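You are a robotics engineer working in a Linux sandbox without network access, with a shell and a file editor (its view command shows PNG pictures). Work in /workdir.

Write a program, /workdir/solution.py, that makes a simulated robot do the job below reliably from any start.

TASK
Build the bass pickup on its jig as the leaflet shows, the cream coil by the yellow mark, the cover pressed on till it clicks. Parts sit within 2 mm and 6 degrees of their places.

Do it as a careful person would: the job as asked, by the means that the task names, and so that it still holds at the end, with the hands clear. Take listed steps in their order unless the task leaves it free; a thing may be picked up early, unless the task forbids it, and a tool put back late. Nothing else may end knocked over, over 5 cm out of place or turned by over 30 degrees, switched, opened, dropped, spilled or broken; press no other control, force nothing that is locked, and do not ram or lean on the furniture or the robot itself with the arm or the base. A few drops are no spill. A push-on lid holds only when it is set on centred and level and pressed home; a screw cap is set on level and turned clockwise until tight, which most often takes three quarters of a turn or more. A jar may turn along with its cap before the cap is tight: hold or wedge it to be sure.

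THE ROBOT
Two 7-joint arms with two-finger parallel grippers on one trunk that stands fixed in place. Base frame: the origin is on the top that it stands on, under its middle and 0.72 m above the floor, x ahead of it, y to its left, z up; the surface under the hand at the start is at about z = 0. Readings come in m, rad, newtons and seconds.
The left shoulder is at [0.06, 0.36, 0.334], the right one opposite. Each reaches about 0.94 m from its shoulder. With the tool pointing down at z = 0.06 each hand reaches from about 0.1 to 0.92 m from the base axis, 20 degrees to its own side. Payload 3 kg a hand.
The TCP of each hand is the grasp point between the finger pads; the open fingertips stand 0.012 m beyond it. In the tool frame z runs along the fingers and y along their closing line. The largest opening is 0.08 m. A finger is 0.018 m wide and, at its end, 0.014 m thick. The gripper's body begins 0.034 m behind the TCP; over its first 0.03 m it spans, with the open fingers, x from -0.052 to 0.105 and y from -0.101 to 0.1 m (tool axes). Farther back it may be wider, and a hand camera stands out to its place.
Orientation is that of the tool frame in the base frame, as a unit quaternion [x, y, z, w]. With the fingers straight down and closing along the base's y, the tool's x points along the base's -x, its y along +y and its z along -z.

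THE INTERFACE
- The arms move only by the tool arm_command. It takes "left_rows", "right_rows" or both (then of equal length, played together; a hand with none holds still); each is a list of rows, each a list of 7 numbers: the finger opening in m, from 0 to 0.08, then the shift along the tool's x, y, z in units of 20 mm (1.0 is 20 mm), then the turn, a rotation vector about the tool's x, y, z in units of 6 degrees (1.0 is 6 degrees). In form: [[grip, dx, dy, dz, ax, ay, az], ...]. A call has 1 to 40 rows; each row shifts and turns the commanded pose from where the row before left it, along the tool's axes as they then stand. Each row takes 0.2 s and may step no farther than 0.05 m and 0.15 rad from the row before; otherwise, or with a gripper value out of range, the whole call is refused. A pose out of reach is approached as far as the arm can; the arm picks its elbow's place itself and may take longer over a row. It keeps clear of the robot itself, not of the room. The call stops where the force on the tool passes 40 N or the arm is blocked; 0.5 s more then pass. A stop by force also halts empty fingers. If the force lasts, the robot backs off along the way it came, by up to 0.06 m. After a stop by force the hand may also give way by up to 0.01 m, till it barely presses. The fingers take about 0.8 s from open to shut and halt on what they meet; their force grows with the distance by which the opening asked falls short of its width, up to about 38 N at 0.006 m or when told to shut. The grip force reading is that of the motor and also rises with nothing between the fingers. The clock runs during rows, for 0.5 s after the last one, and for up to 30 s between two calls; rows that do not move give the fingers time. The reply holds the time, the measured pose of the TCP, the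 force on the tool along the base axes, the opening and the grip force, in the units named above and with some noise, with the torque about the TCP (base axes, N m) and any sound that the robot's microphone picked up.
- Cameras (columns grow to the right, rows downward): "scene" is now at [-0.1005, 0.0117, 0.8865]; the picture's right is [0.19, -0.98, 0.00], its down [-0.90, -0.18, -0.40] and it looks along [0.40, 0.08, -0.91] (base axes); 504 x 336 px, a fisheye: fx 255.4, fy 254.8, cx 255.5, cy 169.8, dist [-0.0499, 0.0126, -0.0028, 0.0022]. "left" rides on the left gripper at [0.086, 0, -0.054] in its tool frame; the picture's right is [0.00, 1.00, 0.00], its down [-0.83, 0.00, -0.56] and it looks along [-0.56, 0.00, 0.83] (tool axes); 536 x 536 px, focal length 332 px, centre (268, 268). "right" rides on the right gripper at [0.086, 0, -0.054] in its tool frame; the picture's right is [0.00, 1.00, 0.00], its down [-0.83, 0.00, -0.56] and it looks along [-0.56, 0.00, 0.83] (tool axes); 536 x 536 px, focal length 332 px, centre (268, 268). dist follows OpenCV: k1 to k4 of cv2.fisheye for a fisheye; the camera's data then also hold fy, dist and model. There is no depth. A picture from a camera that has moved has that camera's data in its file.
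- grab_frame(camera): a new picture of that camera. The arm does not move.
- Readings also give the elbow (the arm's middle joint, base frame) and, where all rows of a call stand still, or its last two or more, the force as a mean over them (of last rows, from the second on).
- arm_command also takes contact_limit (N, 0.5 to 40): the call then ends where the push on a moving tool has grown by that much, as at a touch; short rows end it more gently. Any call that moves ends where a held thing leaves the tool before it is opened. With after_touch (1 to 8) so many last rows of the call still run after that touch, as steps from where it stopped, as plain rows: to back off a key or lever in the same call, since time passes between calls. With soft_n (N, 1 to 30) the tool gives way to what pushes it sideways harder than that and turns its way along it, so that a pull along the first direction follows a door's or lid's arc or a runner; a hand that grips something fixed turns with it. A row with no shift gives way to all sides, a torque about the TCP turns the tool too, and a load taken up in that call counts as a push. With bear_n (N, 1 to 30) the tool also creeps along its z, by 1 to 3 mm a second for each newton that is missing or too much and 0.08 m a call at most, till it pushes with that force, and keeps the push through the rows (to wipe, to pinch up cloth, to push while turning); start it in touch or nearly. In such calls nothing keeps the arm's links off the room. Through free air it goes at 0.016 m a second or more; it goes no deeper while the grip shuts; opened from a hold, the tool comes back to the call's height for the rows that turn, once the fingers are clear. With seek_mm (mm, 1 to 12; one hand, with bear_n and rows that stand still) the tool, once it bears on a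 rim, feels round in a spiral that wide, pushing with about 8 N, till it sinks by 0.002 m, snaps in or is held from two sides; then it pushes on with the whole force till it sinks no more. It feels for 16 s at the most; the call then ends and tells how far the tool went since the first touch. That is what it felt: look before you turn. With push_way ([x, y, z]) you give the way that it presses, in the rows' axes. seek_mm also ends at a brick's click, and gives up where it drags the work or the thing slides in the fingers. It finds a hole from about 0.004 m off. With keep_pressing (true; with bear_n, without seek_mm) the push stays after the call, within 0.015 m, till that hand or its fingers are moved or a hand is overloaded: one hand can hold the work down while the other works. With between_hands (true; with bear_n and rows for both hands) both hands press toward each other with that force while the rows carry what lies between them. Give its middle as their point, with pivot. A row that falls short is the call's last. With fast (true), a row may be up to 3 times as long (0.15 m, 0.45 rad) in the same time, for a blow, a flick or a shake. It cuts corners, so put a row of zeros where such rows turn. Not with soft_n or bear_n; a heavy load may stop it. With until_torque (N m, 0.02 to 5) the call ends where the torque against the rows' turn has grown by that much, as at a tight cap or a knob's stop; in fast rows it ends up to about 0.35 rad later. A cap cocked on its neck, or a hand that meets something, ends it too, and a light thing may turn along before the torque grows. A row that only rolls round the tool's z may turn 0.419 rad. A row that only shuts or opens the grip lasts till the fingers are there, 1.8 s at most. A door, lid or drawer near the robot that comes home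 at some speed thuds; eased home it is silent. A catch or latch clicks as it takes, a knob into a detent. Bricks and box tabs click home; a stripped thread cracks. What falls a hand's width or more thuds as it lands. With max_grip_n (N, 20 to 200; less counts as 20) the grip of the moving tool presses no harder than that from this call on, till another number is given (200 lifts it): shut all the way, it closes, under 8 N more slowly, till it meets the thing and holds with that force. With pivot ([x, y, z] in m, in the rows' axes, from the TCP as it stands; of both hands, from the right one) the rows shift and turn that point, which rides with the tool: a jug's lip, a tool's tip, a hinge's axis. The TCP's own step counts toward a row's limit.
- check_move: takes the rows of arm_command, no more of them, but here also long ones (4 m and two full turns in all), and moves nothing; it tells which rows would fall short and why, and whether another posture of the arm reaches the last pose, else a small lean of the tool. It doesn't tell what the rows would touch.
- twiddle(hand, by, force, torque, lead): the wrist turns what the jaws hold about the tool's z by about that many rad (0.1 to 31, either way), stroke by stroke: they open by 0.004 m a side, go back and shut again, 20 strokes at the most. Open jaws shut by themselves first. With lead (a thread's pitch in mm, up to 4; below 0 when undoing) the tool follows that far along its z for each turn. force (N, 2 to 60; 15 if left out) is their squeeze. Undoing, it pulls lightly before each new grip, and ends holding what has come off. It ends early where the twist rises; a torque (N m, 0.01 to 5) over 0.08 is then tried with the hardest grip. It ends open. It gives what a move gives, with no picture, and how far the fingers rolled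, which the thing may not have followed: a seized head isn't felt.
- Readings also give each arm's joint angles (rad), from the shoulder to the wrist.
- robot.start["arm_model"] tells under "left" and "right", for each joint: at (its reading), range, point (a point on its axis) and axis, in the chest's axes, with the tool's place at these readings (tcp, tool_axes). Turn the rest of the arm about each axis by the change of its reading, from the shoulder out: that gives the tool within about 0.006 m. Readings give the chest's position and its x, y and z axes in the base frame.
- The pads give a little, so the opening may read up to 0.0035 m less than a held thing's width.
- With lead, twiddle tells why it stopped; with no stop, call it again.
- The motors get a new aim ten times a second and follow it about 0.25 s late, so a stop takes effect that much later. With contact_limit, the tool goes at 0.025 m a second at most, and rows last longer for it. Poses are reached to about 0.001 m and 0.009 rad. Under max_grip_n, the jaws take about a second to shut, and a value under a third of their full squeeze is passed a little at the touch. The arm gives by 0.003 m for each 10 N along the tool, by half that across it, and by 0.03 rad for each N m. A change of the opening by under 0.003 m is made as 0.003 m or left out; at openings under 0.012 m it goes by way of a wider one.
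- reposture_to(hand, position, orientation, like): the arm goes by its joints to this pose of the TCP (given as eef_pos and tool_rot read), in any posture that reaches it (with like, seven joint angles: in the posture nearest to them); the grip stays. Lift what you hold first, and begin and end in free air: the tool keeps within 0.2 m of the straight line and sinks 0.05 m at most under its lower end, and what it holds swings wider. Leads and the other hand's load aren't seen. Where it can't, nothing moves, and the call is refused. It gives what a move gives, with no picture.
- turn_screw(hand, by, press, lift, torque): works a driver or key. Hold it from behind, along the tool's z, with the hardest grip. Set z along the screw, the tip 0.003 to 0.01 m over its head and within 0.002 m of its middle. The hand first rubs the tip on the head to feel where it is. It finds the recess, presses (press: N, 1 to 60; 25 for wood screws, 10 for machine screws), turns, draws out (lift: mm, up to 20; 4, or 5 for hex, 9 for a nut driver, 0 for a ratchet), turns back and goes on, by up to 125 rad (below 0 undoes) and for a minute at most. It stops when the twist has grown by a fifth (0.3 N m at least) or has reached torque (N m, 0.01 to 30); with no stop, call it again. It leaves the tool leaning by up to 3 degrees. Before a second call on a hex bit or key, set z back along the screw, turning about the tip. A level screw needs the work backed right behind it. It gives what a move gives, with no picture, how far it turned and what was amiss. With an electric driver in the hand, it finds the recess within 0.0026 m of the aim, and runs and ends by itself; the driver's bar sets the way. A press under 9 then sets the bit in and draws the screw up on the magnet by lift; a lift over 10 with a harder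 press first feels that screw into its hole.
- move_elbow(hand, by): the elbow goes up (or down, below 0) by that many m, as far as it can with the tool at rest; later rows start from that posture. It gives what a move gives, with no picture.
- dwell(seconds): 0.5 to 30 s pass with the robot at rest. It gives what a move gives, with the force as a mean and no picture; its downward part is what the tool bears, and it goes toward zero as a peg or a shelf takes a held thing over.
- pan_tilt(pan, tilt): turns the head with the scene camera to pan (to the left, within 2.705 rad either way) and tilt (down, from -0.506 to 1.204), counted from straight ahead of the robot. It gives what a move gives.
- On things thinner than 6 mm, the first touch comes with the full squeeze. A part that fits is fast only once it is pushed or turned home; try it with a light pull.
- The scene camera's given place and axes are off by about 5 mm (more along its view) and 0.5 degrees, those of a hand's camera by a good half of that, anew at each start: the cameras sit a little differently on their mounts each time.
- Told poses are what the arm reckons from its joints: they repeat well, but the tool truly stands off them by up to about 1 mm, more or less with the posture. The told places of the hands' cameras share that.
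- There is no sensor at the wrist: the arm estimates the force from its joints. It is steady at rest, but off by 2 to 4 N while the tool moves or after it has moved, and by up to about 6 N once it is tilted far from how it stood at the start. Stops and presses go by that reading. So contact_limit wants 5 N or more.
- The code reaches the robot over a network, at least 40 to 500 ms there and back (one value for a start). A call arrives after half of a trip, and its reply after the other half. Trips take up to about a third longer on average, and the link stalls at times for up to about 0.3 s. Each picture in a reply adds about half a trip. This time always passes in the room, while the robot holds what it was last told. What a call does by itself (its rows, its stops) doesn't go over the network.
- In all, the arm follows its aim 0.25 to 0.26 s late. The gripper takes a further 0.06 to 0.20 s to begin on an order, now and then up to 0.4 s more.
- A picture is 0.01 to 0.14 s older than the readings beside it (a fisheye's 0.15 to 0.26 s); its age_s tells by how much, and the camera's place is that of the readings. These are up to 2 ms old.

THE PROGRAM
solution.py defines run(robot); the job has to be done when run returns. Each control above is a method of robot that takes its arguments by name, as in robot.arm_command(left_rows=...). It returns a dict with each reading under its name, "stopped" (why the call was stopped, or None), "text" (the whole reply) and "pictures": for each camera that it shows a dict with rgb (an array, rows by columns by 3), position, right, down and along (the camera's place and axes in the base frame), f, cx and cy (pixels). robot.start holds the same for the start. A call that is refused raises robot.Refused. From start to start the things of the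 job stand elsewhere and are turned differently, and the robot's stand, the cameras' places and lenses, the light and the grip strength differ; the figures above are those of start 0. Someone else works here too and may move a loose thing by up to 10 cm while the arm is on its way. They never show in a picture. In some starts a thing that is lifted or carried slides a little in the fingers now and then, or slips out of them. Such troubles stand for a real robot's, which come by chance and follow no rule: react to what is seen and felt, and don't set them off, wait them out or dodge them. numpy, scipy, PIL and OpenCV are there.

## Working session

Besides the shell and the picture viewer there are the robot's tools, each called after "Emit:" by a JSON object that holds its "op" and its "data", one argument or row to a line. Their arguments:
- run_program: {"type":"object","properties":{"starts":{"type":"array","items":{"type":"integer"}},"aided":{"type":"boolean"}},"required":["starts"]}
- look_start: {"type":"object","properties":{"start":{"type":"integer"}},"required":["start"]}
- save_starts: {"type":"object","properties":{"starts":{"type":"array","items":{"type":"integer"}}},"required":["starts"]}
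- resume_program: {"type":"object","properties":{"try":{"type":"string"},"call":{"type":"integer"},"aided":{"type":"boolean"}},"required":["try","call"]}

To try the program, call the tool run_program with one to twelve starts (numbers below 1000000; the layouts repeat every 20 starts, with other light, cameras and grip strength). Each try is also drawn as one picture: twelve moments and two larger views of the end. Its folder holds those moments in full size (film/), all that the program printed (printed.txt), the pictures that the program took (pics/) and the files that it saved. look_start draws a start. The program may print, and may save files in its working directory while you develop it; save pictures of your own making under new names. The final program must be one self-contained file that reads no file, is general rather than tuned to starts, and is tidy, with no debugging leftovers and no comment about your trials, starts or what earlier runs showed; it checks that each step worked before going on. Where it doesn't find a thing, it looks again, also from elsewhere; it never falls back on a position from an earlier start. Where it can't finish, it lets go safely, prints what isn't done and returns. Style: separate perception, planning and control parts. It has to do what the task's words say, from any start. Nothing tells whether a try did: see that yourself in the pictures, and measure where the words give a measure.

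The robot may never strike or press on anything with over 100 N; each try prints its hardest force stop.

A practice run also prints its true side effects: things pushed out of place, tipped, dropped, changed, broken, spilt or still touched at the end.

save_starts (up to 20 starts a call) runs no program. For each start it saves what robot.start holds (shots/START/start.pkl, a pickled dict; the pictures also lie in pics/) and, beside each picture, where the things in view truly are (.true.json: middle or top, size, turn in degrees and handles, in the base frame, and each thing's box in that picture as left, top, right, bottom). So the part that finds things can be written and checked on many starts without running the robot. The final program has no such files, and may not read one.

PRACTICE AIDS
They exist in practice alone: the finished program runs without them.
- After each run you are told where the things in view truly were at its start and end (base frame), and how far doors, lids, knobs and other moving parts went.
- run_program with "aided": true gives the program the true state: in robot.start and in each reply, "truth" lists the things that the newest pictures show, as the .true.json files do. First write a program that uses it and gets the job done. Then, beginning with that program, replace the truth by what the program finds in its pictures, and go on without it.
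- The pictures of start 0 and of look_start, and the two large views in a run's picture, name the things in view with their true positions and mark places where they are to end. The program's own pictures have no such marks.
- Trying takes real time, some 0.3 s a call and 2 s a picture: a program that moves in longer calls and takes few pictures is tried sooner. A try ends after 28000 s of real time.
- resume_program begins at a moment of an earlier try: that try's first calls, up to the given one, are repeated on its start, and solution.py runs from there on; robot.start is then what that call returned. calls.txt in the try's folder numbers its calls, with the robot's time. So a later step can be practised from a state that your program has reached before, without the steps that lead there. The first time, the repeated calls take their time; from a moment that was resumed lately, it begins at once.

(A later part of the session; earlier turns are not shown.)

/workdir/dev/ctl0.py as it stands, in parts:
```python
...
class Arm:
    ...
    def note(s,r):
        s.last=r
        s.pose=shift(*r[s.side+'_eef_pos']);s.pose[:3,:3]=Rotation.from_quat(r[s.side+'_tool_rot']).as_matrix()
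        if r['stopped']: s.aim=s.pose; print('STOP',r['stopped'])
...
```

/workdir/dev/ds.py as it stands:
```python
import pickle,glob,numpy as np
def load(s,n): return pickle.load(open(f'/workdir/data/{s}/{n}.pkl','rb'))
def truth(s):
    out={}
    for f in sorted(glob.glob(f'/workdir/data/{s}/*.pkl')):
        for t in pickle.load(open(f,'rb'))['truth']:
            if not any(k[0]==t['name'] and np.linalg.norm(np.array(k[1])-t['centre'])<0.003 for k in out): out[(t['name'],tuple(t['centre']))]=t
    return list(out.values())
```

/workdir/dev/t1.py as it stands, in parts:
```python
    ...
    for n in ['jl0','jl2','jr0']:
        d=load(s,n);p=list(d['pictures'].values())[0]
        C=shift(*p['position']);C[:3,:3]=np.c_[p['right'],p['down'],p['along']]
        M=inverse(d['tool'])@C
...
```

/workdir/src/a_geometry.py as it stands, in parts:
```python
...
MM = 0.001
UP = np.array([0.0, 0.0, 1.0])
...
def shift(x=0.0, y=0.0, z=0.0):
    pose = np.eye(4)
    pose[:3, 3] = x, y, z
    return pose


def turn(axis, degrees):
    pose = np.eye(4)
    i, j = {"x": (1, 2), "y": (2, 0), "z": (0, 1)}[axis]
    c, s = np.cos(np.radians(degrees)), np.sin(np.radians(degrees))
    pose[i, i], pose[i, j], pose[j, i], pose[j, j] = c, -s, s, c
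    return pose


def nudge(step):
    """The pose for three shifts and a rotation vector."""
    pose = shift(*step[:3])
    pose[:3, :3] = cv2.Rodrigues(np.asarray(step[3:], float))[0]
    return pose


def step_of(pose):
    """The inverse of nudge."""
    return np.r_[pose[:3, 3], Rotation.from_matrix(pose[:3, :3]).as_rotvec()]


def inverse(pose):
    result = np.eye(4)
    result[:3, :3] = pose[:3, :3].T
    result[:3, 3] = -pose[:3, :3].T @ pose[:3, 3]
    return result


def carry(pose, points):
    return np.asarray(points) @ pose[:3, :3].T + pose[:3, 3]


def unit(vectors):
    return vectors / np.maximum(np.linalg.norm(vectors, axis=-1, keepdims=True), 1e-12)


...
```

View /tmp/m.png

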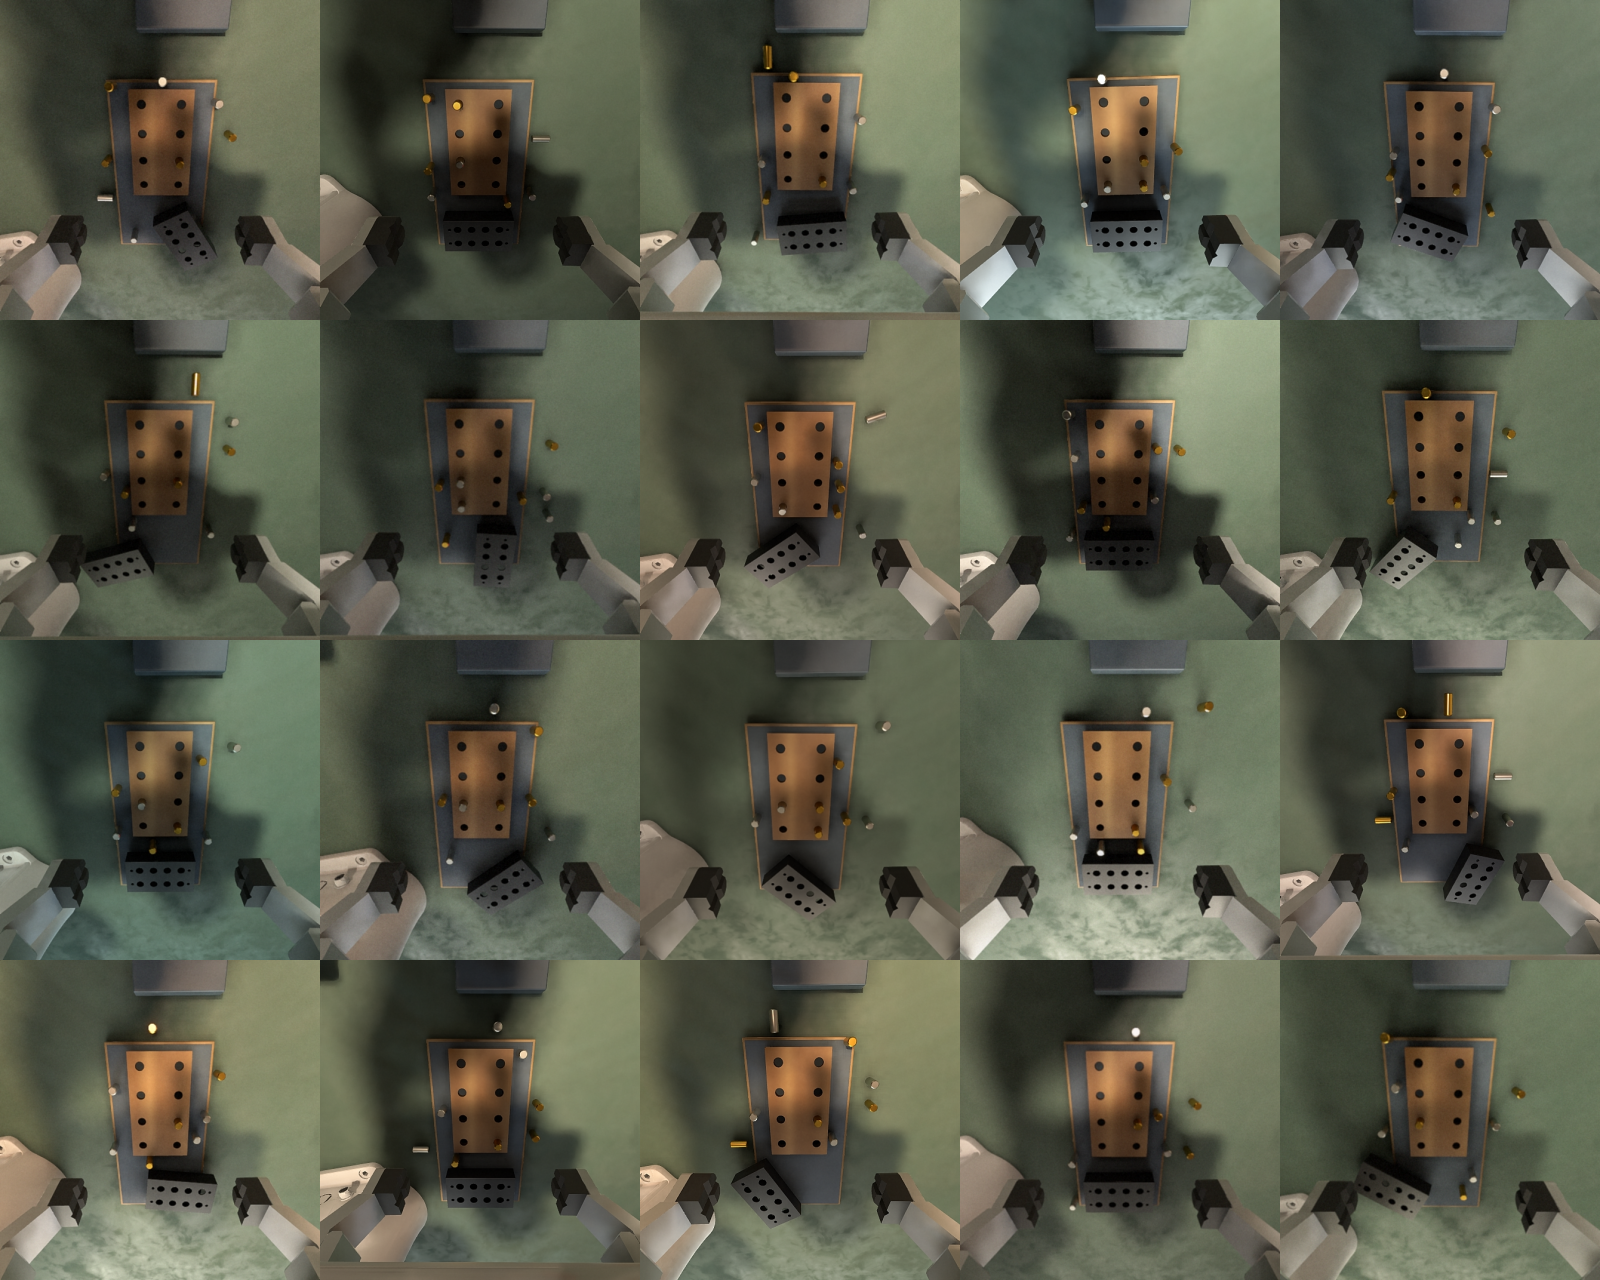

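```bash
cd /workdir; cat > src/b_parts.py <<'E'
# ======================================================================== the parts
# A flat part's frame lies in the middle of its underside, x along its length, z up.
# A pole piece's frame lies in its middle, z along its axis. Figures here are in millimetres.

PINS = [(x, y) for x in (-39.5, 39.5) for y in (-12.0, 12.0)]
BORES = (-28.5, -9.5, 9.5, 28.5)
TOP = [(0, 0, 1), (0, 0, 1)]


def line(start, end, faces=TOP, spacing=3.0, radius=0.0):
    """Samples of a straight edge, one per row: point, tangent, the normals of the two faces that
    meet there, and a radius that is not zero where the edge is the outline of a round rod."""
    start, end = np.array(start, float), np.array(end, float)
    count = max(2, round(np.linalg.norm(end - start) / spacing))
    return [[*(start + (end - start) * (i + 0.5) / count) * MM, *unit(end - start), *faces[0], *faces[1], radius * MM]
            for i in range(count)]


def circle(x, y, z, radius, count, facing=1):
    return [[(x + radius * np.cos(a)) * MM, (y + radius * np.sin(a)) * MM, z * MM, -np.sin(a), np.cos(a), 0,
             0, 0, facing, 0, 0, facing, 0] for a in (np.arange(count) + 0.5) * 2 * np.pi / count]


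def polygon(corners, z, spacing=3.0):
    return [row for a, b in zip(corners, corners[1:] + corners[:1]) for row in line((*a, z), (*b, z), TOP, spacing)]


def rectangle(length, width, z, spacing=3.0):
    x, y = length / 2, width / 2
    return polygon([(-x, -y), (x, -y), (x, y), (-x, y)], z, spacing)


def skirt(length, width, z=0.0, spacing=6.0):
    """The lower edges of a box, each seen only together with its side."""
    rows = rectangle(length, width, z, spacing)
    return [[*row[:6], row[4], -row[3], 0, row[4], -row[3], 0, 0] for row in rows]


def rod(x, y, low, high, radius, spacing):
    return [row for side in (-1, 1) for row in line((x, y, low), (x, y, high), TOP, spacing, side * radius)]


E
cat > src/c_vision.py <<'E'
# ======================================================================== perception: matching edges

def sample(image, pixels):
    """The image's values at fractional pixel positions (zero outside of it)."""
    flat = np.asarray(pixels, np.float32).reshape(-1, 2)
    padded = np.concatenate([flat, np.zeros((-len(flat) % 256, 2), np.float32)]).reshape(-1, 256, 2)
    values = cv2.remap(image, padded, None, cv2.INTER_LINEAR).reshape(len(padded) * 256, -1)
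    return values[:len(flat)].reshape(*np.shape(pixels)[:-1], -1)


def blur(image, sigma):
    return cv2.GaussianBlur(image, (0, 0), sigma)


def gradients(image):
    return [cv2.Scharr(image, cv2.CV_32F, dx, 1 - dx, scale=1 / 32) for dx in (1, 0)]


def edge_field(gx, gy, floor):
    """Edge directions as doubled angles: of length one on a clear edge, near zero in noise."""
    xx, yy, xy = (gx * gx).sum(-1), (gy * gy).sum(-1), (gx * gy).sum(-1)
    strength = xx + yy
    total = 0.5 * strength + 0.5 * cv2.dilate(strength, np.ones((3, 3), np.uint8)) + floor
    return np.dstack([(xx - yy) / total, 2 * xy / total])


class Camera:
    """Where a hand camera is told to sit on its tool, and the correction found for that."""

    def __init__(self, picture, tool):
        self.mount = inverse(tool) @ self.told(picture)
        self.correction = np.eye(4)

    @staticmethod
    def told(picture):
        pose = shift(*picture["position"])
        axes = np.column_stack([picture["right"], picture["down"], picture["along"]])
        pose[:3, :3] = Rotation.from_matrix(axes).as_matrix()
        return pose


class View:
    """A hand camera's picture, prepared for matching edges."""

    def __init__(self, picture, camera, gap):
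        self.camera, self.told = camera, camera.told(picture)
        self.tool = self.told @ inverse(camera.mount)
        self.focal, self.centre = picture["f"], np.array([picture["cx"], picture["cy"]]) - 0.5
        self.rgb = np.asarray(picture["rgb"], np.float32)
        tone = np.sqrt(blur(self.rgb, 0.7) + 6.0)
        red, green, blue = cv2.split(tone)
        self.tone = np.dstack([tone.mean(-1), blur(red - green, 0.8), blur((red + green) / 2 - blue, 0.8)])
        self.gx, self.gy = gradients(self.tone)
        self.noise = float(np.median((self.gx ** 2 + self.gy ** 2).sum(-1)[::3, ::3])) + 2e-4
        self.free = self._beside_fingers(gap)
        self._fields = {0: edge_field(self.gx, self.gy, 8 * self.noise) * self.free[..., None]}

    @property
    def pose(self):
        return self.told @ self.camera.correction

    def project(self, points):
        local = carry(inverse(self.pose), points)
        return local[..., :2] / np.maximum(local[..., 2:], 0.005) * self.focal + self.centre

    def field(self, sigma):
        if sigma not in self._fields:
            self._fields[sigma] = blur(self._fields[0], sigma) * np.float32(np.hypot(1.0, sigma / 1.3))
        return self._fields[sigma]

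    def _beside_fingers(self, gap):
        """A mask of the picture without its rim and the gripper's own fingers."""
        free = np.zeros(self.rgb.shape[:2], np.float32)
        free[4:-24, 4:-4] = 1
        for side in (-1, 1):
            pad = itertools.product((-10, 10), (-0.5, 15), (-7, 13))
            knuckle = itertools.product((-12, 12), (8, 27), (-38, -17))
            wrist = itertools.product((-10, 10), (7, 16), (-6,))
            for corners in (list(pad), [*knuckle, *wrist]):
                points = (np.array(corners) * MM + [0, gap / 2, 0]) * [1, side, 1]
                outline = cv2.convexHull(np.round(self.project(carry(self.tool, points))).astype(np.int32))
                cv2.fillConvexPoly(free, outline, 0)
        return free


def outline(view, edges, poses):
    """For one pose or many: the edge samples' places, pixels, picture normals and visibility."""
    turned = np.swapaxes(poses[..., :3, :3], -1, -2)
    points, tangents = edges[:, :3] @ turned + poses[..., None, :3, 3], edges[:, 3:6] @ turned
    to_eye = unit(view.pose[:3, 3] - points)
    facing = np.maximum((edges[:, 6:9] @ turned * to_eye).sum(-1), (edges[:, 9:12] @ turned * to_eye).sum(-1))
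    radius = edges[:, 12:]
    if radius.any():
        across = np.cross(tangents, to_eye)
        points = points + radius * unit(across)
        facing = np.where(radius[:, 0] != 0, np.linalg.norm(across, axis=-1) - 0.1, facing)
    pixels = view.project(points)
    along = unit(view.project(points + 0.2 * MM * tangents) - pixels)
    seen = np.clip((facing - 0.08) / 0.15, 0, 1) * sample(view.free, pixels)[..., 0]
    return points, pixels, along[..., ::-1] * [1, -1], seen


def agreement(views, edges, poses, sigma=0):
    """How well the pictures' edges follow the model's, from about 0 (chance) to 1."""
    total = weight = 0.0
    for view in views:
        _, pixels, normals, seen = outline(view, edges, poses)
        field = sample(view.field(sigma), pixels)
        nx, ny = normals[..., 0], normals[..., 1]
        total = total + (seen * np.minimum(field[..., 0] * (nx * nx - ny * ny) + field[..., 1] * 2 * nx * ny, 1)).sum(-1)
        weight = weight + seen.sum(-1)
    return total / np.maximum(weight, 0.3 * len(edges) * min(len(views), 3))


def edge_offsets(view, pixels, normals, reach):
    """Along each normal: how far off the nearest clear edge is in pixels, and how clear it is."""
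    steps = np.arange(-reach - 0.5, reach + 0.75, 0.5)
    probes = pixels[:, None] + steps[:, None] * normals[:, None]
    gx, gy = sample(view.gx, probes), sample(view.gy, probes)
    nx, ny = normals[:, None, :1], normals[:, None, 1:]
    across, along = ((gx * nx + gy * ny) ** 2).sum(-1), ((gy * nx - gx * ny) ** 2).sum(-1)
    clear = np.maximum(across - 2 * along, 0) / (across + along + 8 * view.noise) * sample(view.free, probes)[..., 0]
    slope = ndimage.convolve1d(np.sqrt(across), [0.25, 0.5, 0.25], axis=1, mode="nearest")
    before, here, after = slope[:, :-2], slope[:, 1:-1], slope[:, 2:]
    clear = clear[:, 1:-1] * ((here >= before) & (here > after))
    best = np.arange(len(pixels)), (clear * here ** 0.3 * np.exp(-0.7 * (steps[1:-1] / reach) ** 2)).argmax(1)
    peak = 0.25 * (before - after)[best] / np.minimum((before - 2 * here + after)[best], -1e-9)
    return steps[1:-1][best[1]] + np.clip(peak, -0.25, 0.25), clear[best]


def edge_equations(view, edges, pose, reach):
    """Weighted linear equations that tie edge offsets to small moves of the part and the camera."""
    points, pixels, normals, seen = outline(view, edges, pose)
    offsets, clear = edge_offsets(view, pixels, normals, reach)
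    weights = np.sqrt(seen * clear / (1 + (offsets / (0.45 * reach)) ** 2) ** 2)
    eye = view.pose
    in_camera, in_part = carry(inverse(eye), points), carry(inverse(pose), points)
    depth = in_camera[:, 2:]
    pull = np.c_[normals, -(normals * in_camera[:, :2]).sum(1, keepdims=True) / depth] * view.focal / depth
    pull_on_part = pull @ eye[:3, :3].T @ pose[:3, :3]
    by_part = np.c_[pull_on_part, np.cross(in_part, pull_on_part)]
    by_camera = -np.c_[pull, np.cross(in_camera, pull)]
    return by_part * weights[:, None], by_camera * weights[:, None], offsets * weights


def leeway(x, y, z, about_x, about_y, about_z):
    """How far a pose may be off along its own axes (mm) and about them (degrees)."""
    return np.maximum(np.r_[np.array([x, y, z]) * MM, np.radians([about_x, about_y, about_z])], 1e-7)


def refine(views, edges, pose, slack, prior=None, reaches=(4, 3, 2, 1.5, 1.5)):
    """Pulls a pose that is nearly right onto the pictures' edges."""
    prior = pose if prior is None else prior
    for reach in reaches:
        by_part, _, offsets = map(np.concatenate, zip(*(edge_equations(view, edges, pose, reach) for view in views)))
        step = np.linalg.solve(by_part.T @ by_part + np.diag(slack ** -2.0),
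                               by_part.T @ offsets - step_of(inverse(prior) @ pose) / slack ** 2)
        pose = pose @ nudge(step)
    return pose


def search(views, edges, pose, slack, sigmas=(5, 5, 3, 3, 1.5, 1.5), count=160):
    """Finds the best match near a rough pose by sampling ever more narrowly around it."""
    random = np.random.default_rng(0)
    edges = edges[random.permutation(len(edges))[:90]]
    mean, spread = np.zeros(6), np.eye(6)
    for sigma in sigmas:
        trials = np.vstack([mean, random.multivariate_normal(mean, spread, count)])
        moves = np.tile(np.eye(4), (len(trials), 1, 1))
        moves[:, :3, 3] = trials[:, :3] * slack[:3]
        moves[:, :3, :3] = Rotation.from_rotvec(trials[:, 3:] * slack[3:]).as_matrix()
        scores = agreement(views, edges, pose @ moves, sigma) - 0.002 * (trials ** 2).sum(1)
        best = trials[np.argsort(-scores)[:count // 10]]
        spread = 0.7 * (best - mean).T @ (best - mean) / len(best) + 0.15 * spread
        mean = best[:len(best) // 2].mean(0)
    return pose @ nudge(mean * slack)


def calibrate(camera, views, edges, pose, slack):
    """Fits the camera's correction and a fixed thing's pose to views from several sides."""
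    prior, slack = pose, np.r_[slack, leeway(4, 4, 4, 0.5, 0.5, 0.5)]
    for reach in (16, 12, 9, 6, 4, 3, 2, 1.5, 1.5, 1.5):
        by_part, by_camera, offsets = map(np.concatenate, zip(*(edge_equations(view, edges, pose, reach) for view in views)))
        both = np.c_[by_part, by_camera]
        drift = np.r_[step_of(inverse(prior) @ pose), step_of(camera.correction)]
        step = np.linalg.solve(both.T @ both + np.diag(slack ** -2.0), both.T @ offsets - drift / slack ** 2)
        pose, camera.correction = pose @ nudge(step[:6]), camera.correction @ nudge(step[6:])
    return pose


E
cat > dev/common.py <<'E'
import pickle,sys,glob,time
sys.path.insert(0,'/workdir/dev')
from ds import *
from PIL import Image
for _f in sorted(glob.glob('/workdir/src/*.py')): exec(compile(open(_f).read(),_f,'exec'))
np.set_printoptions(suppress=True,linewidth=200,precision=2)
def cam(s,side):
    st=pickle.load(open(f'/workdir/shots/{s}/start.pkl','rb'))
    T=shift(*st[side+'_eef_pos']);T[:3,:3]=Rotation.from_quat(st[side+'_tool_rot']).as_matrix()
    return Camera(st['pictures'][side],T)
def ccam(s,side):
    c=cam(s,side);c.correction=pickle.load(open('/workdir/data/cal.pkl','rb'))[s,side][0];return c
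def view(s,n,c):
    d=load(s,n);return View(list(d['pictures'].values())[0],c,d['gap'])
def thing(s,name): return [t for t in truth(s) if name in t['name']][0]
def tpose(t,z=None): return shift(*t['centre'][:2],t['foot_top_z'][0] if z is None else z)@turn('z',t['yaw'])
def gam(rgb,g=0.55): return np.ascontiguousarray((255*(np.clip(rgb,0,255)/255.)**g).astype(np.uint8))
def draw(v,items,size=400,pad=14,g=0.55,full=False):
    px=[outline(v,e,p) for e,p in items]
    allp=np.concatenate([p[1] for p in px]) if px else np.zeros((1,2))
    c=(allp.min(0)+allp.max(0))/2;h=min((allp.max(0)-allp.min(0)).max()/2+pad,400)
    if full: c=np.array([267.5,267.5]);h=268
    k=size/(2*h);M=np.array([[k,0,size/2-k*c[0]],[0,k,size/2-k*c[1]]])
    im=cv2.warpAffine(gam(v.rgb,g),M,(size,size),flags=cv2.INTER_CUBIC)
    for i,(_,p,n,sn) in enumerate(px):
        for q in (p[sn>0.3]-c)*k+size/2: cv2.circle(im,(int(q[0]*8),int(q[1]*8)),7,[(0,255,255),(255,0,255),(0,255,0),(255,255,0)][i%4],-1,cv2.LINE_AA,3)
    return im
def sheet(ims,cols,f='/tmp/m.png'):
    ims=list(ims);h=max(i.shape[0] for i in ims);w=max(i.shape[1] for i in ims)
    W=np.zeros((h*((len(ims)+cols-1)//cols),w*cols,3),np.uint8)
    for k,i in enumerate(ims): W[h*(k//cols):h*(k//cols)+i.shape[0],w*(k%cols):w*(k%cols)+i.shape[1]]=i
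    Image.fromarray(W).save(f)
def label(im,t): cv2.putText(im,str(t),(3,14),0,0.45,(255,255,0),1,cv2.LINE_AA);return im
def fmt(T): s=step_of(T);return np.r_[s[:3]*1000,np.degrees(s[3:])].round(2)
E
cat > dev/t2.py <<'E'
from common import *
E=np.array(rectangle(140,90,19.5)+polygon([(-14,-44),(14,-44),(0,-31)],20.2,1.5)+[r for x,y in PINS for r in rod(x,y,23,46,1.4,3)])
cal={};ims=[]
for s in range(20):
    J=tpose(thing(s,'jig'))
    for side in ['left','right']:
        c=cam(s,side);V=[view(s,f'j{side[0]}{i}',c) for i in range(4)]
        P=calibrate(c,V,E,J,leeway(5,5,.5,.1,.1,3))
        cal[s,side]=c.correction,P
        if s<10: print(s,side[0],fmt(c.mount)[:3],fmt(c.correction),fmt(inverse(J)@P),np.array([agreement([v],E,P) for v in V]))
        if s==1: ims+=[draw(v,[(E,P)],520) for v in V[:3]]
pickle.dump(cal,open('../data/cal.pkl','wb'))
sheet(ims,3)
E
cd dev; time python3 t2.py
```

```text
0 l [ 85.7  -0.5 -54. ] [ 0.42  0.11 -1.87 -0.3  -0.38 -0.25] [ 0.59  0.07  0.55  0.03 -0.01  0.26] [0.45 0.48 0.5  0.57]
0 r [ 85.7  -0.6 -54.8] [-1.14 -0.83 -4.13 -0.22  0.04  0.15] [ 0.9   0.88 -0.45 -0.06  0.03 -0.33] [0.72 0.64 0.63 0.73]
1 l [ 85.31   0.   -54.23] [ 0.25  0.2  -0.9  -0.1   0.27 -0.07] [-0.43  0.58 -0.25 -0.03  0.05  0.19] [0.58 0.46 0.48 0.65]
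1 r [ 85.09   0.48 -55.07] [ 1.68 -1.47 -4.95 -0.14 -0.24 -0.1 ] [-0.43  1.35 -0.46 -0.06 -0.01 -0.38] [0.63 0.5  0.52 0.5 ]
2 l [ 85.89   0.67 -54.17] [ 1.19  1.58 -4.25 -0.02 -0.23 -0.22] [-0.83  0.9   0.38  0.01 -0.    0.36] [0.56 0.5  0.56 0.64]
2 r [ 86.01   0.97 -55.03] [-0.47  0.89 -1.26 -0.45  0.11  0.27] [-0.23  0.31 -0.17 -0.06  0.05 -0.13] [0.74 0.61 0.6  0.68]
3 l [ 86.5  -0.8 -54.5] [-0.73  1.55  1.47 -0.09 -0.01  0.13] [ 0.68 -0.17  0.61 -0.02 -0.05  0.14] [0.6  0.7  0.67 0.72]
3 r [ 86.4  -0.8 -54.9] [0.22 1.72 0.09 0.01 0.01 0.13] [ 1.39  0.74  0.46  0.03 -0.02 -0.06] [0.62 0.59 0.64 0.64]
4 l [ 86.6    0.77 -54.17] [ 1.37 -1.85 -1.95 -0.18 -0.03 -0.16] [-0.74 -0.91 -0.11  0.05 -0.03 -0.1 ] [0.66 0.6  0.6  0.59]
4 r [ 87.1    0.85 -54.6 ] [-0.22 -1.19  1.93 -0.14  0.15  0.38] [-0.84 -1.13  0.11  0.03  0.03  0.21] [0.68 0.65 0.67 0.77]
5 l [ 85.2    0.17 -54.6 ] [ 0.44  0.11 -3.32 -0.05  0.19 -0.12] [-0.59  0.85 -0.55  0.02  0.01  0.13] [0.48 0.35 0.41 0.56]
5 r [ 85.3   -0.23 -55.2 ] [ 1.38 -2.87  0.34 -0.07  0.12  0.2 ] [-0.48  0.52  0.66 -0.02 -0.04  0.44] [0.71 0.62 0.6  0.64]
6 l [ 85.19   0.6  -54.47] [ 1.68  1.27 -2.32 -0.2  -0.08  0.1 ] [-0.16  0.93  0.07  0.02  0.06 -0.05] [0.49 0.42 0.45 0.52]
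6 r [ 85.6   1.1 -55.4] [ 0.56 -0.39  1.76 -0.53  0.07  0.06] [-0.84  0.76  0.09 -0.02  0.01 -0.07] [0.65 0.65 0.69 0.68]
7 l [ 85.8  -0.2 -54.3] [ 0.92 -1.73 -2.76 -0.12 -0.09  0.02] [ 0.39  0.68  0.41  0.04 -0.02 -0.05] [0.55 0.62 0.62 0.71]
7 r [ 85.4   -0.33 -54.8 ] [ 1.47 -1.84 -1.32 -0.17  0.12  0.2 ] [ 0.3   0.69 -0.74 -0.05  0.06  0.04] [0.65 0.62 0.62 0.66]
8 l [ 86.1    0.63 -54.4 ] [ 0.59 -0.46 -2.31 -0.43 -0.17 -0.12] [-0.31 -0.25  0.24 -0.02  0.03  0.08] [0.46 0.48 0.48 0.57]
8 r [ 86.5   0.8 -54.9] [-0.58 -0.65 -0.22 -0.31 -0.03 -0.12] [-0.97 -0.28  0.85 -0.04  0.03  0.03] [0.72 0.62 0.62 0.71]
9 l [ 85.19  -0.17 -54.67] [-3.81  0.15  1.7  -0.   -0.38 -0.15] [ 0.31  0.43  0.33 -0.02 -0.04 -0.36] [0.55 0.51 0.54 0.61]
9 r [ 85.2    0.57 -55.1 ] [ 0.81 -1.95 -3.1  -0.22  0.07  0.3 ] [-0.02  0.92 -0.11 -0.04 -0.01  0.16] [0.65 0.64 0.66 0.69]
real	0m8.027s
user	0m7.661s
sys	0m0.427s
```

View /tmp/m.png

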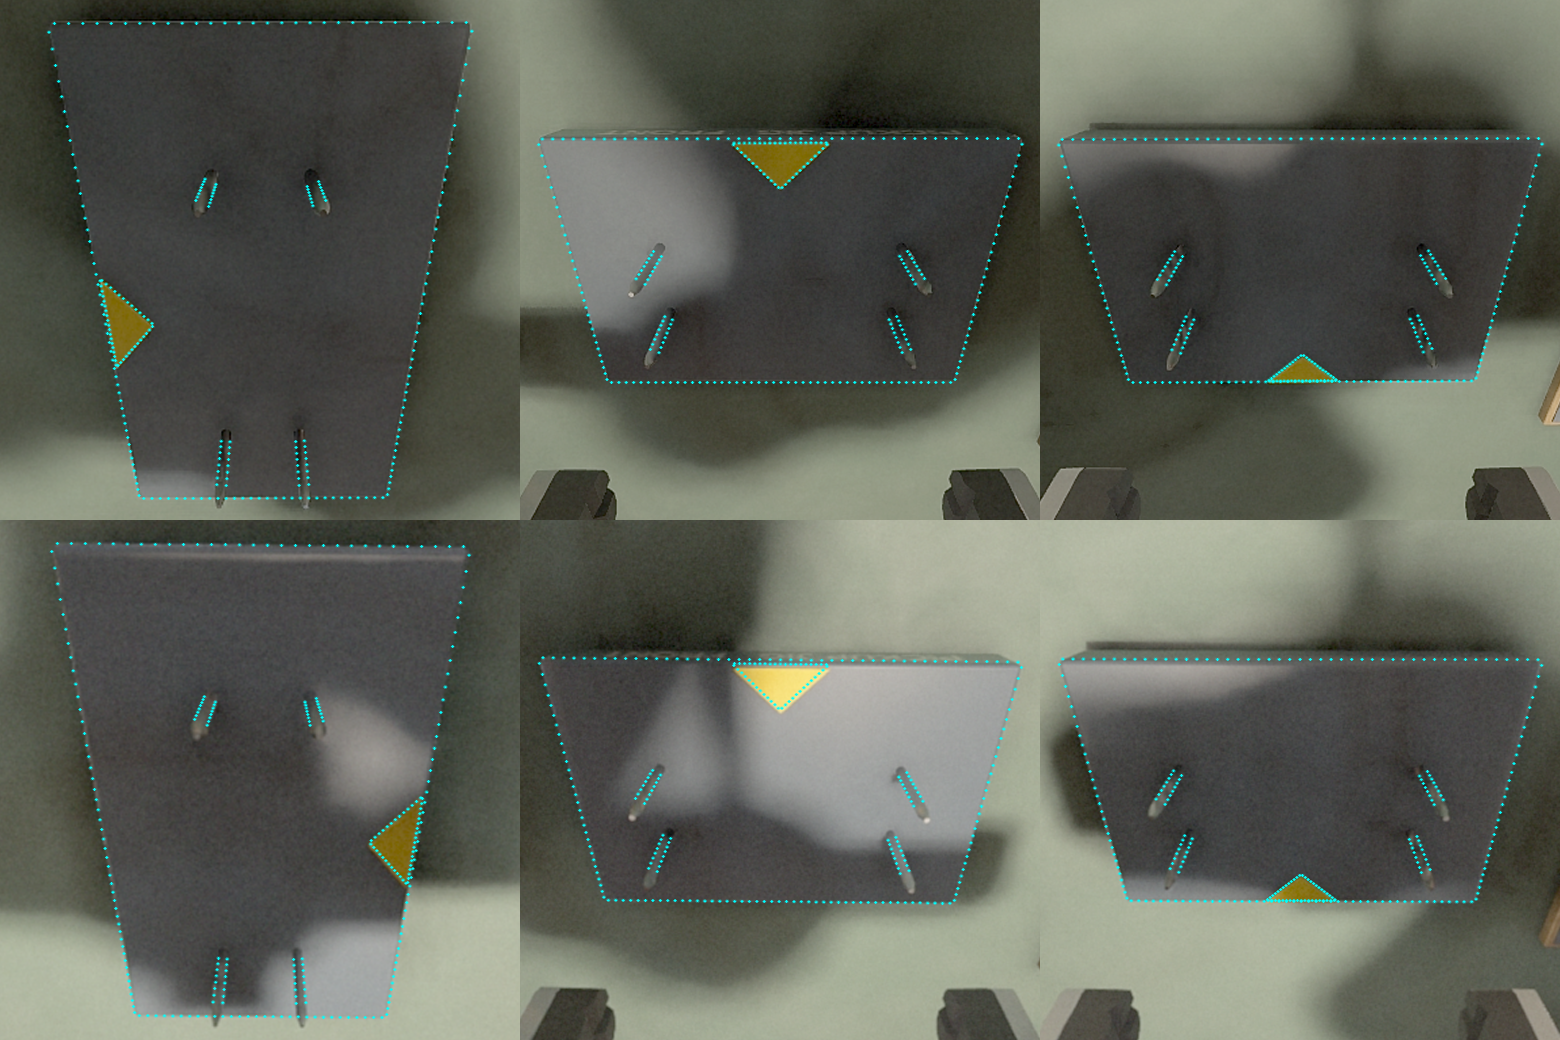

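```bash
cd /workdir/dev; cat > t3.py <<'E'
from common import *
for s in [0,3,4,6]:
  for side in ['left','right']:
    A=[];b=[]
    names=sorted(glob.glob(f'../data/{s}/*.pkl'))
    ro=[]
    for f in names:
        d=pickle.load(open(f,'rb'))
        if side not in d['pictures']: continue
        C=Camera.told(d['pictures'][side]);T=d['tool']
        A.append(np.c_[C[:3,:3],np.eye(3),np.cross(UP,T[:3,3]-[0.29,0,0])]);b.append(C[:3,3]-T[:3,3]);ro.append(fmt(inverse(T)@C@inverse(cam(s,side).mount))[3:])
    A=np.vstack(A);b=np.concatenate(b);x=np.linalg.lstsq(A,b,rcond=None)[0]
    print(s,side,x*1000,'res',(A@x-b).std()*1000,np.abs(A@x-b).max()*1000,'start e',(cam(s,side).mount[:3,3]-cam(s,side).mount[:3,:3]@x[:3])*1000*[-1,1,-1],np.std(ro,0))
P={'a0':[0.4704,0.4552,0.2992],'b0':[0.5703,0.5502,0.2705],'c0':[0.5094,0.5496,0.1596],'b1':[0.5711,0.3592,0.2708],'d0':[0.3296,0.28,0.1613],'d1':[0.2897,0.3404,0.0704],'d2':[0.2889,0.2231,0.0691],'d3':[0.2901,0.0702,0.1204],'d4':[0.2805,0.0695,0.0703]}
m=cam(0,'left').mount
for n,p in P.items():
    C=Camera.told(pickle.load(open(f'../runs/002_start0/{n}.pkl','rb'))['pictures']['left'])
    print(n,((C@inverse(m))[:3,3]-p)*1000)
E
python3 t3.py
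```

```text
0 left [ -0.03 -40.61 -93.66   0.37  -0.45  -0.28   0.28] res 0.21397466896726408 0.45633246524577503 start e [ 0.49 -0.46 -0.7 ] [0.08 0.11 0.08]
0 right [  0.04 -40.44 -93.94   0.58  -0.53  -0.13  -0.11] res 0.29147328644508014 0.7242153142733617 start e [ 0.51 -0.7  -0.23] [0.07 0.09 0.11]
3 left [ -0.01 -40.86 -93.24  -0.1   -0.56   0.14  -0.84] res 0.17272592497343825 0.43602999395053743 start e [-0.23 -0.69  0.46] [0.06 0.04 0.08]
3 right [  0.12 -40.99 -93.15  -0.01  -0.79   0.79   0.34] res 0.18908668933853856 0.3893119833993063 start e [-0.08 -0.85  0.99] [0.03 0.08 0.1 ]
4 left [  0.03 -40.73 -93.55  -0.4    0.72  -0.08   0.43] res 0.18940554082543296 0.47837785007971007 start e [-0.13  0.65 -0.  ] [0.12 0.17 0.05]
4 right [ -0.16 -40.39 -93.99  -0.58   0.66   0.26   1.33] res 0.17751993971904087 0.5225914589030017 start e [-0.64  0.88 -0.08] [0.07 0.13 0.07]
6 left [  0.15 -40.55 -93.84   0.77   0.6   -0.55  -0.49] res 0.14525908605257962 0.4540707754289025 start e [ 1.13  0.44 -0.3 ] [0.04 0.07 0.05]
6 right [ -0.06 -40.3  -94.27   0.96   0.95  -0.03   1.44] res 0.17791384236166494 0.40141733197346374 start e [0.77 1.22 0.16] [0.07 0.07 0.03]
a0 [0.01 0.26 0.62]
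b0 [-0.22 -0.18  0.53]
c0 [-0.11  0.09  0.75]
b1 [ 0.28 -0.2  -0.17]
d0 [0.16 0.03 0.37]
d1 [-0.22 -0.21  0.65]
d2 [0.03 0.31 0.46]
d3 [ 0.09 -0.2   0.54]
d4 [-0.35  0.09  0.4 ]
```

```bash
cd /workdir/dev; cat > t2.py <<'E'
from common import *
E=np.array(rectangle(140,90,19.5)+polygon([(-14,-44),(14,-44),(0,-31)],20.2,1.5)+[r for x,y in PINS for r in rod(x,y,23,46,1.4,3)])
for mode in 'ab':
  sc=[];er=[]
  for s in range(20):
    J=tpose(thing(s,'jig'))
    for side in ['left','right']:
        c=cam(s,side);V=[view(s,f'j{side[0]}{i}',c) for i in range(4)]
        T=[load(s,f'j{side[0]}{i}')['tool'] for i in range(4)]
        e=np.array([v.told[:3,3]-(t[:3,3]+v.tool[:3,:3]@[0.086,0,-0.0545]) for v,t in zip(V,T)])
        for v,k in zip(V,e): v.told[:3,3]-=k if mode=='b' else e.mean(0)
        P=calibrate(c,V,E,J,leeway(5,5,.5,.1,.1,3))
        sc.append(agreement(V,E,P));er.append(np.r_[fmt(inverse(J)@P),fmt(c.correction)])
  print(mode,np.mean(sc),'\n',np.mean(er,0),'\n',np.std(er,0))
E
python3 t2.py
```

```text
a 0.6061965359475081 
 [-0.   -0.05  0.1  -0.02  0.    0.06  0.33 -0.77 -0.71 -0.2  -0.02  0.04] 
 [0.33 0.34 0.46 0.04 0.04 0.24 1.46 1.48 2.99 0.19 0.16 0.16]
b 0.6028308889469813 
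 [-0.02 -0.05 -0.02 -0.03 -0.    0.08  0.32 -1.03 -0.75 -0.18 -0.01  0.01] 
 [0.32 0.35 0.39 0.04 0.04 0.26 1.54 1.49 3.09 0.19 0.16 0.19]
```

```bash
cd /workdir; python3 - <<'E'
s=open('src/c_vision.py').read()
a=s.index('class Camera:');b=s.index('        self.focal, self.centre')
s=s[:a]+'''def camera_pose(picture):
    pose = shift(*picture["position"])
    pose[:3, :3] = Rotation.from_matrix(np.column_stack([picture["right"], picture["down"], picture["along"]])).as_matrix()
    return pose


class Camera:
    """Where a hand camera is told to sit on its tool, and the correction found for that."""

    def __init__(self, picture, tool):
        self.mount = inverse(tool) @ camera_pose(picture)
        self.correction = np.eye(4)


class View:
    """A hand camera's picture, prepared for matching edges."""

    def __init__(self, picture, camera, tool_position, gap):
        self.camera = camera
        self.tool = camera_pose(picture) @ inverse(camera.mount)
        self.tool[:3, 3] = tool_position
'''+s[b:]
s=s.replace("return self.told @ self.camera.correction","return self.tool @ self.camera.mount @ self.camera.correction")
open('src/c_vision.py','w').write(s)
s=open('dev/common.py').read()
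s=s.replace("[0],c,d['gap'])","[0],c,d['tool'][:3,3],d['gap'])")
open('dev/common.py','w').write(s)
E
cd dev; cat > dims.py <<'E'
from common import *
def fitdims(model,p0,insts,slack,iters=4,withcam=False,sd=1.0):
    names=list(p0);p=np.array([p0[n] for n in names],float);pp=p.copy()
    mk=lambda p:np.array(model(**dict(zip(names,p))))
    for it in range(iters):
        E=mk(p);Es=[mk(p+0.002*np.eye(len(p))[k]) for k in range(len(p))]
        H=np.eye(len(p))/sd**2*len(insts);g=-H@(p-pp);sc=[]
        for I in insts:
            V,P=I[0],I[1]
            if len(I)==2: I.append(P)
            P=I[1]=calibrate(V[0].camera,V,E,I[2],slack) if withcam else refine(V,E,P,slack,I[2])
            sc.append(agreement(V,E,P))
            A=[];B=[];r=[]
            for v in V:
                reach=2.5 if it<2 else 1.5
                a,c,o=edge_equations(v,E,P,reach)
                _,px,n,seen=outline(v,E,P);off,cl=edge_offsets(v,px,n,reach);w=np.sqrt(seen*cl/(1+(off/(0.45*reach))**2)**2)
                B.append(np.stack([((outline(v,e,P)[1]-px)*n).sum(1)/0.002*w for e in Es],1));A.append(np.c_[a,c] if withcam else a);r.append(o)
            A,B,r=map(np.concatenate,(A,B,r))
            sl=np.r_[slack,leeway(4,4,4,.5,.5,.5)] if withcam else slack
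            N=np.linalg.inv(A.T@A+np.diag(sl**-2.))
            H+=B.T@B-B.T@A@N@A.T@B;g+=B.T@r
        p=p+1.5*np.linalg.solve(H,g)
    print(round(np.mean(sc),3),round(np.min(sc),3),{n:round(float(x),2) for n,x in zip(names,p)})
    return mk(p)
E
cat > t4.py <<'E'
from dims import *
def jig(L,W,z,tw,tb,tt,px,py,r): return rectangle(L,W,z)+polygon([(-tw,tb),(tw,tb),(0,tt)],20.2,1.5)+[q for x in(-px,px) for y in (-py,py) for q in rod(x,y,23,46,r,3)]
I=[];K=[]
for s in range(20):
    for side in ['left','right']:
        c=cam(s,side);I.append([[view(s,f'j{side[0]}{i}',c) for i in range(4)],tpose(thing(s,'jig'))]) if s<8 else 0
E=fitdims(jig,dict(L=140,W=90,z=19.5,tw=14,tb=-44,tt=-31,px=39.5,py=12,r=1.4),I,leeway(5,5,.3,.1,.1,3),withcam=True,iters=6)
del I
cal={};er=[]
for s in range(20):
    J=tpose(thing(s,'jig'))
    for side in ['left','right']:
        c=cam(s,side);V=[view(s,f'j{side[0]}{i}',c) for i in range(4)]
        P=calibrate(c,V,E,J,leeway(5,5,.3,.1,.1,3));cal[s,side]=c.correction,P;er.append(np.r_[fmt(inverse(J)@P),fmt(c.correction)])
print(np.mean(er,0),'\n',np.std(er,0))
pickle.dump(cal,open('../data/cal.pkl','wb'))
E
time python3 t4.py
cat > t5.py <<'E'
from dims import *
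def coil(L,W,H,p,R,px,r): return rectangle(L,W,13)+skirt(L,W,13-H)+[q for k in(-1.5,-.5,.5,1.5) for q in circle(k*p,0,13,R,12)]+[q for k in(-1,1) for q in circle(k*px,0,13,r,8)]
def cover(L,W,H,p,R,px,py,r): return rectangle(L,W,23)+skirt(L,W,23-H)+[q for y in (-py,py) for k in(-1.5,-.5,.5,1.5) for q in circle(k*p,y,23,R,12)]+[q for y in (-py,py) for k in(-1,1) for q in circle(k*px,y,23,r,8)]
def plate(L,W,H,F,t,px,py,r): return [q for k in(-1,1) for q in line((k*L/2,-23,2),(k*L/2,23,2))+line((-34,k*W/2,H),(34,k*W/2,H))+line((-34,k*(W/2-t),H),(34,k*(W/2-t),H))+line((37,k*F/2,2),(44,k*F/2,2))+line((-37,k*F/2,2),(-44,k*F/2,2))]+[q for y in (-py,py) for k in(-1,1) for q in circle(k*px,y,2,r,8)]
def bar(L,W,H): return rectangle(L,W,6)+skirt(L,W,6-H)
ims=[]
for name,fn,p0,side,names in [('coil',coil,dict(L=88,W=23,H=13,p=19,R=4.9,px=39.5,r=1.7),'right',['c0','c1','c2']),('cover',cover,dict(L=96,W=54,H=23,p=19,R=5.3,px=39.5,py=12,r=2.2),'left',['p0','p1','p2','p5']),
   ('plate',plate,dict(L=90,W=48,H=8,F=48,t=2,px=39.5,py=12,r=2.2),'right',['c1','c2','c3','c4']),('ferrite',bar,dict(L=68,W=12,H=6),'right',['c0','c2','c3'])]:
    I=[]
    for s in range(14):
        t=thing(s,'cream' if name=='coil' else name)
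        if t['tilt']: continue
        c=ccam(s,side);V=[view(s,n,c) for n in names]
        I.append([V,tpose(t)])
    E=fitdims(fn,p0,I,leeway(3,3,.5,.3,.3,3),iters=6)
    d=[fmt(inverse(i[2])@i[1]) for i in I];print(name,np.mean(d,0),np.std(d,0))
    ims+=[draw(v,[(E,I[1][1])]) for v in I[1][0][-2:]]
sheet(ims,4)
E
python3 t5.py
```

```text
0.622 0.477 {'L': 140.7, 'W': 89.83, 'z': 18.85, 'tw': 14.82, 'tb': -44.23, 'tt': -30.95, 'px': 39.86, 'py': 12.1, 'r': 1.59}
[-0.06 -0.05  0.17 -0.01 -0.01 -0.    0.02 -1.16 -0.7  -0.17  0.06  0.1 ] 
 [0.33 0.34 0.21 0.04 0.04 0.27 1.57 1.55 3.26 0.2  0.17 0.16]
0.777 0.633 {'L': 88.93, 'W': 23.91, 'H': 12.94, 'p': 19.02, 'R': 4.35, 'px': 39.58, 'r': 1.48}
coil [ 0.07 -0.21  0.11  0.04 -0.03  0.16] [0.83 0.4  0.49 0.08 0.12 0.29]
0.637 0.517 {'L': 95.64, 'W': 53.58, 'H': 22.22, 'p': 19.02, 'R': 4.94, 'px': 39.62, 'py': 12.01, 'r': 1.8}
cover [-0.42  0.09 -0.39 -0.08  0.04 -0.19] [0.56 0.24 0.53 0.15 0.11 0.39]
0.534 0.414 {'L': 90.67, 'W': 47.34, 'H': 8.04, 'F': 47.99, 't': 1.82, 'px': 39.56, 'py': 12.02, 'r': 1.92}
plate [ 0.11 -0.14 -0.15  0.    0.2  -0.1 ] [0.52 0.65 0.35 0.05 0.17 0.61]
0.518 0.337 {'L': 67.8, 'W': 12.37, 'H': 5.92}
ferrite [ 0.01 -0.16  0.01 -0.   -0.01  0.27] [0.44 0.62 0.18 0.01 0.02 0.48]
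real	0m16.904s
user	0m15.504s
sys	0m1.440s
```

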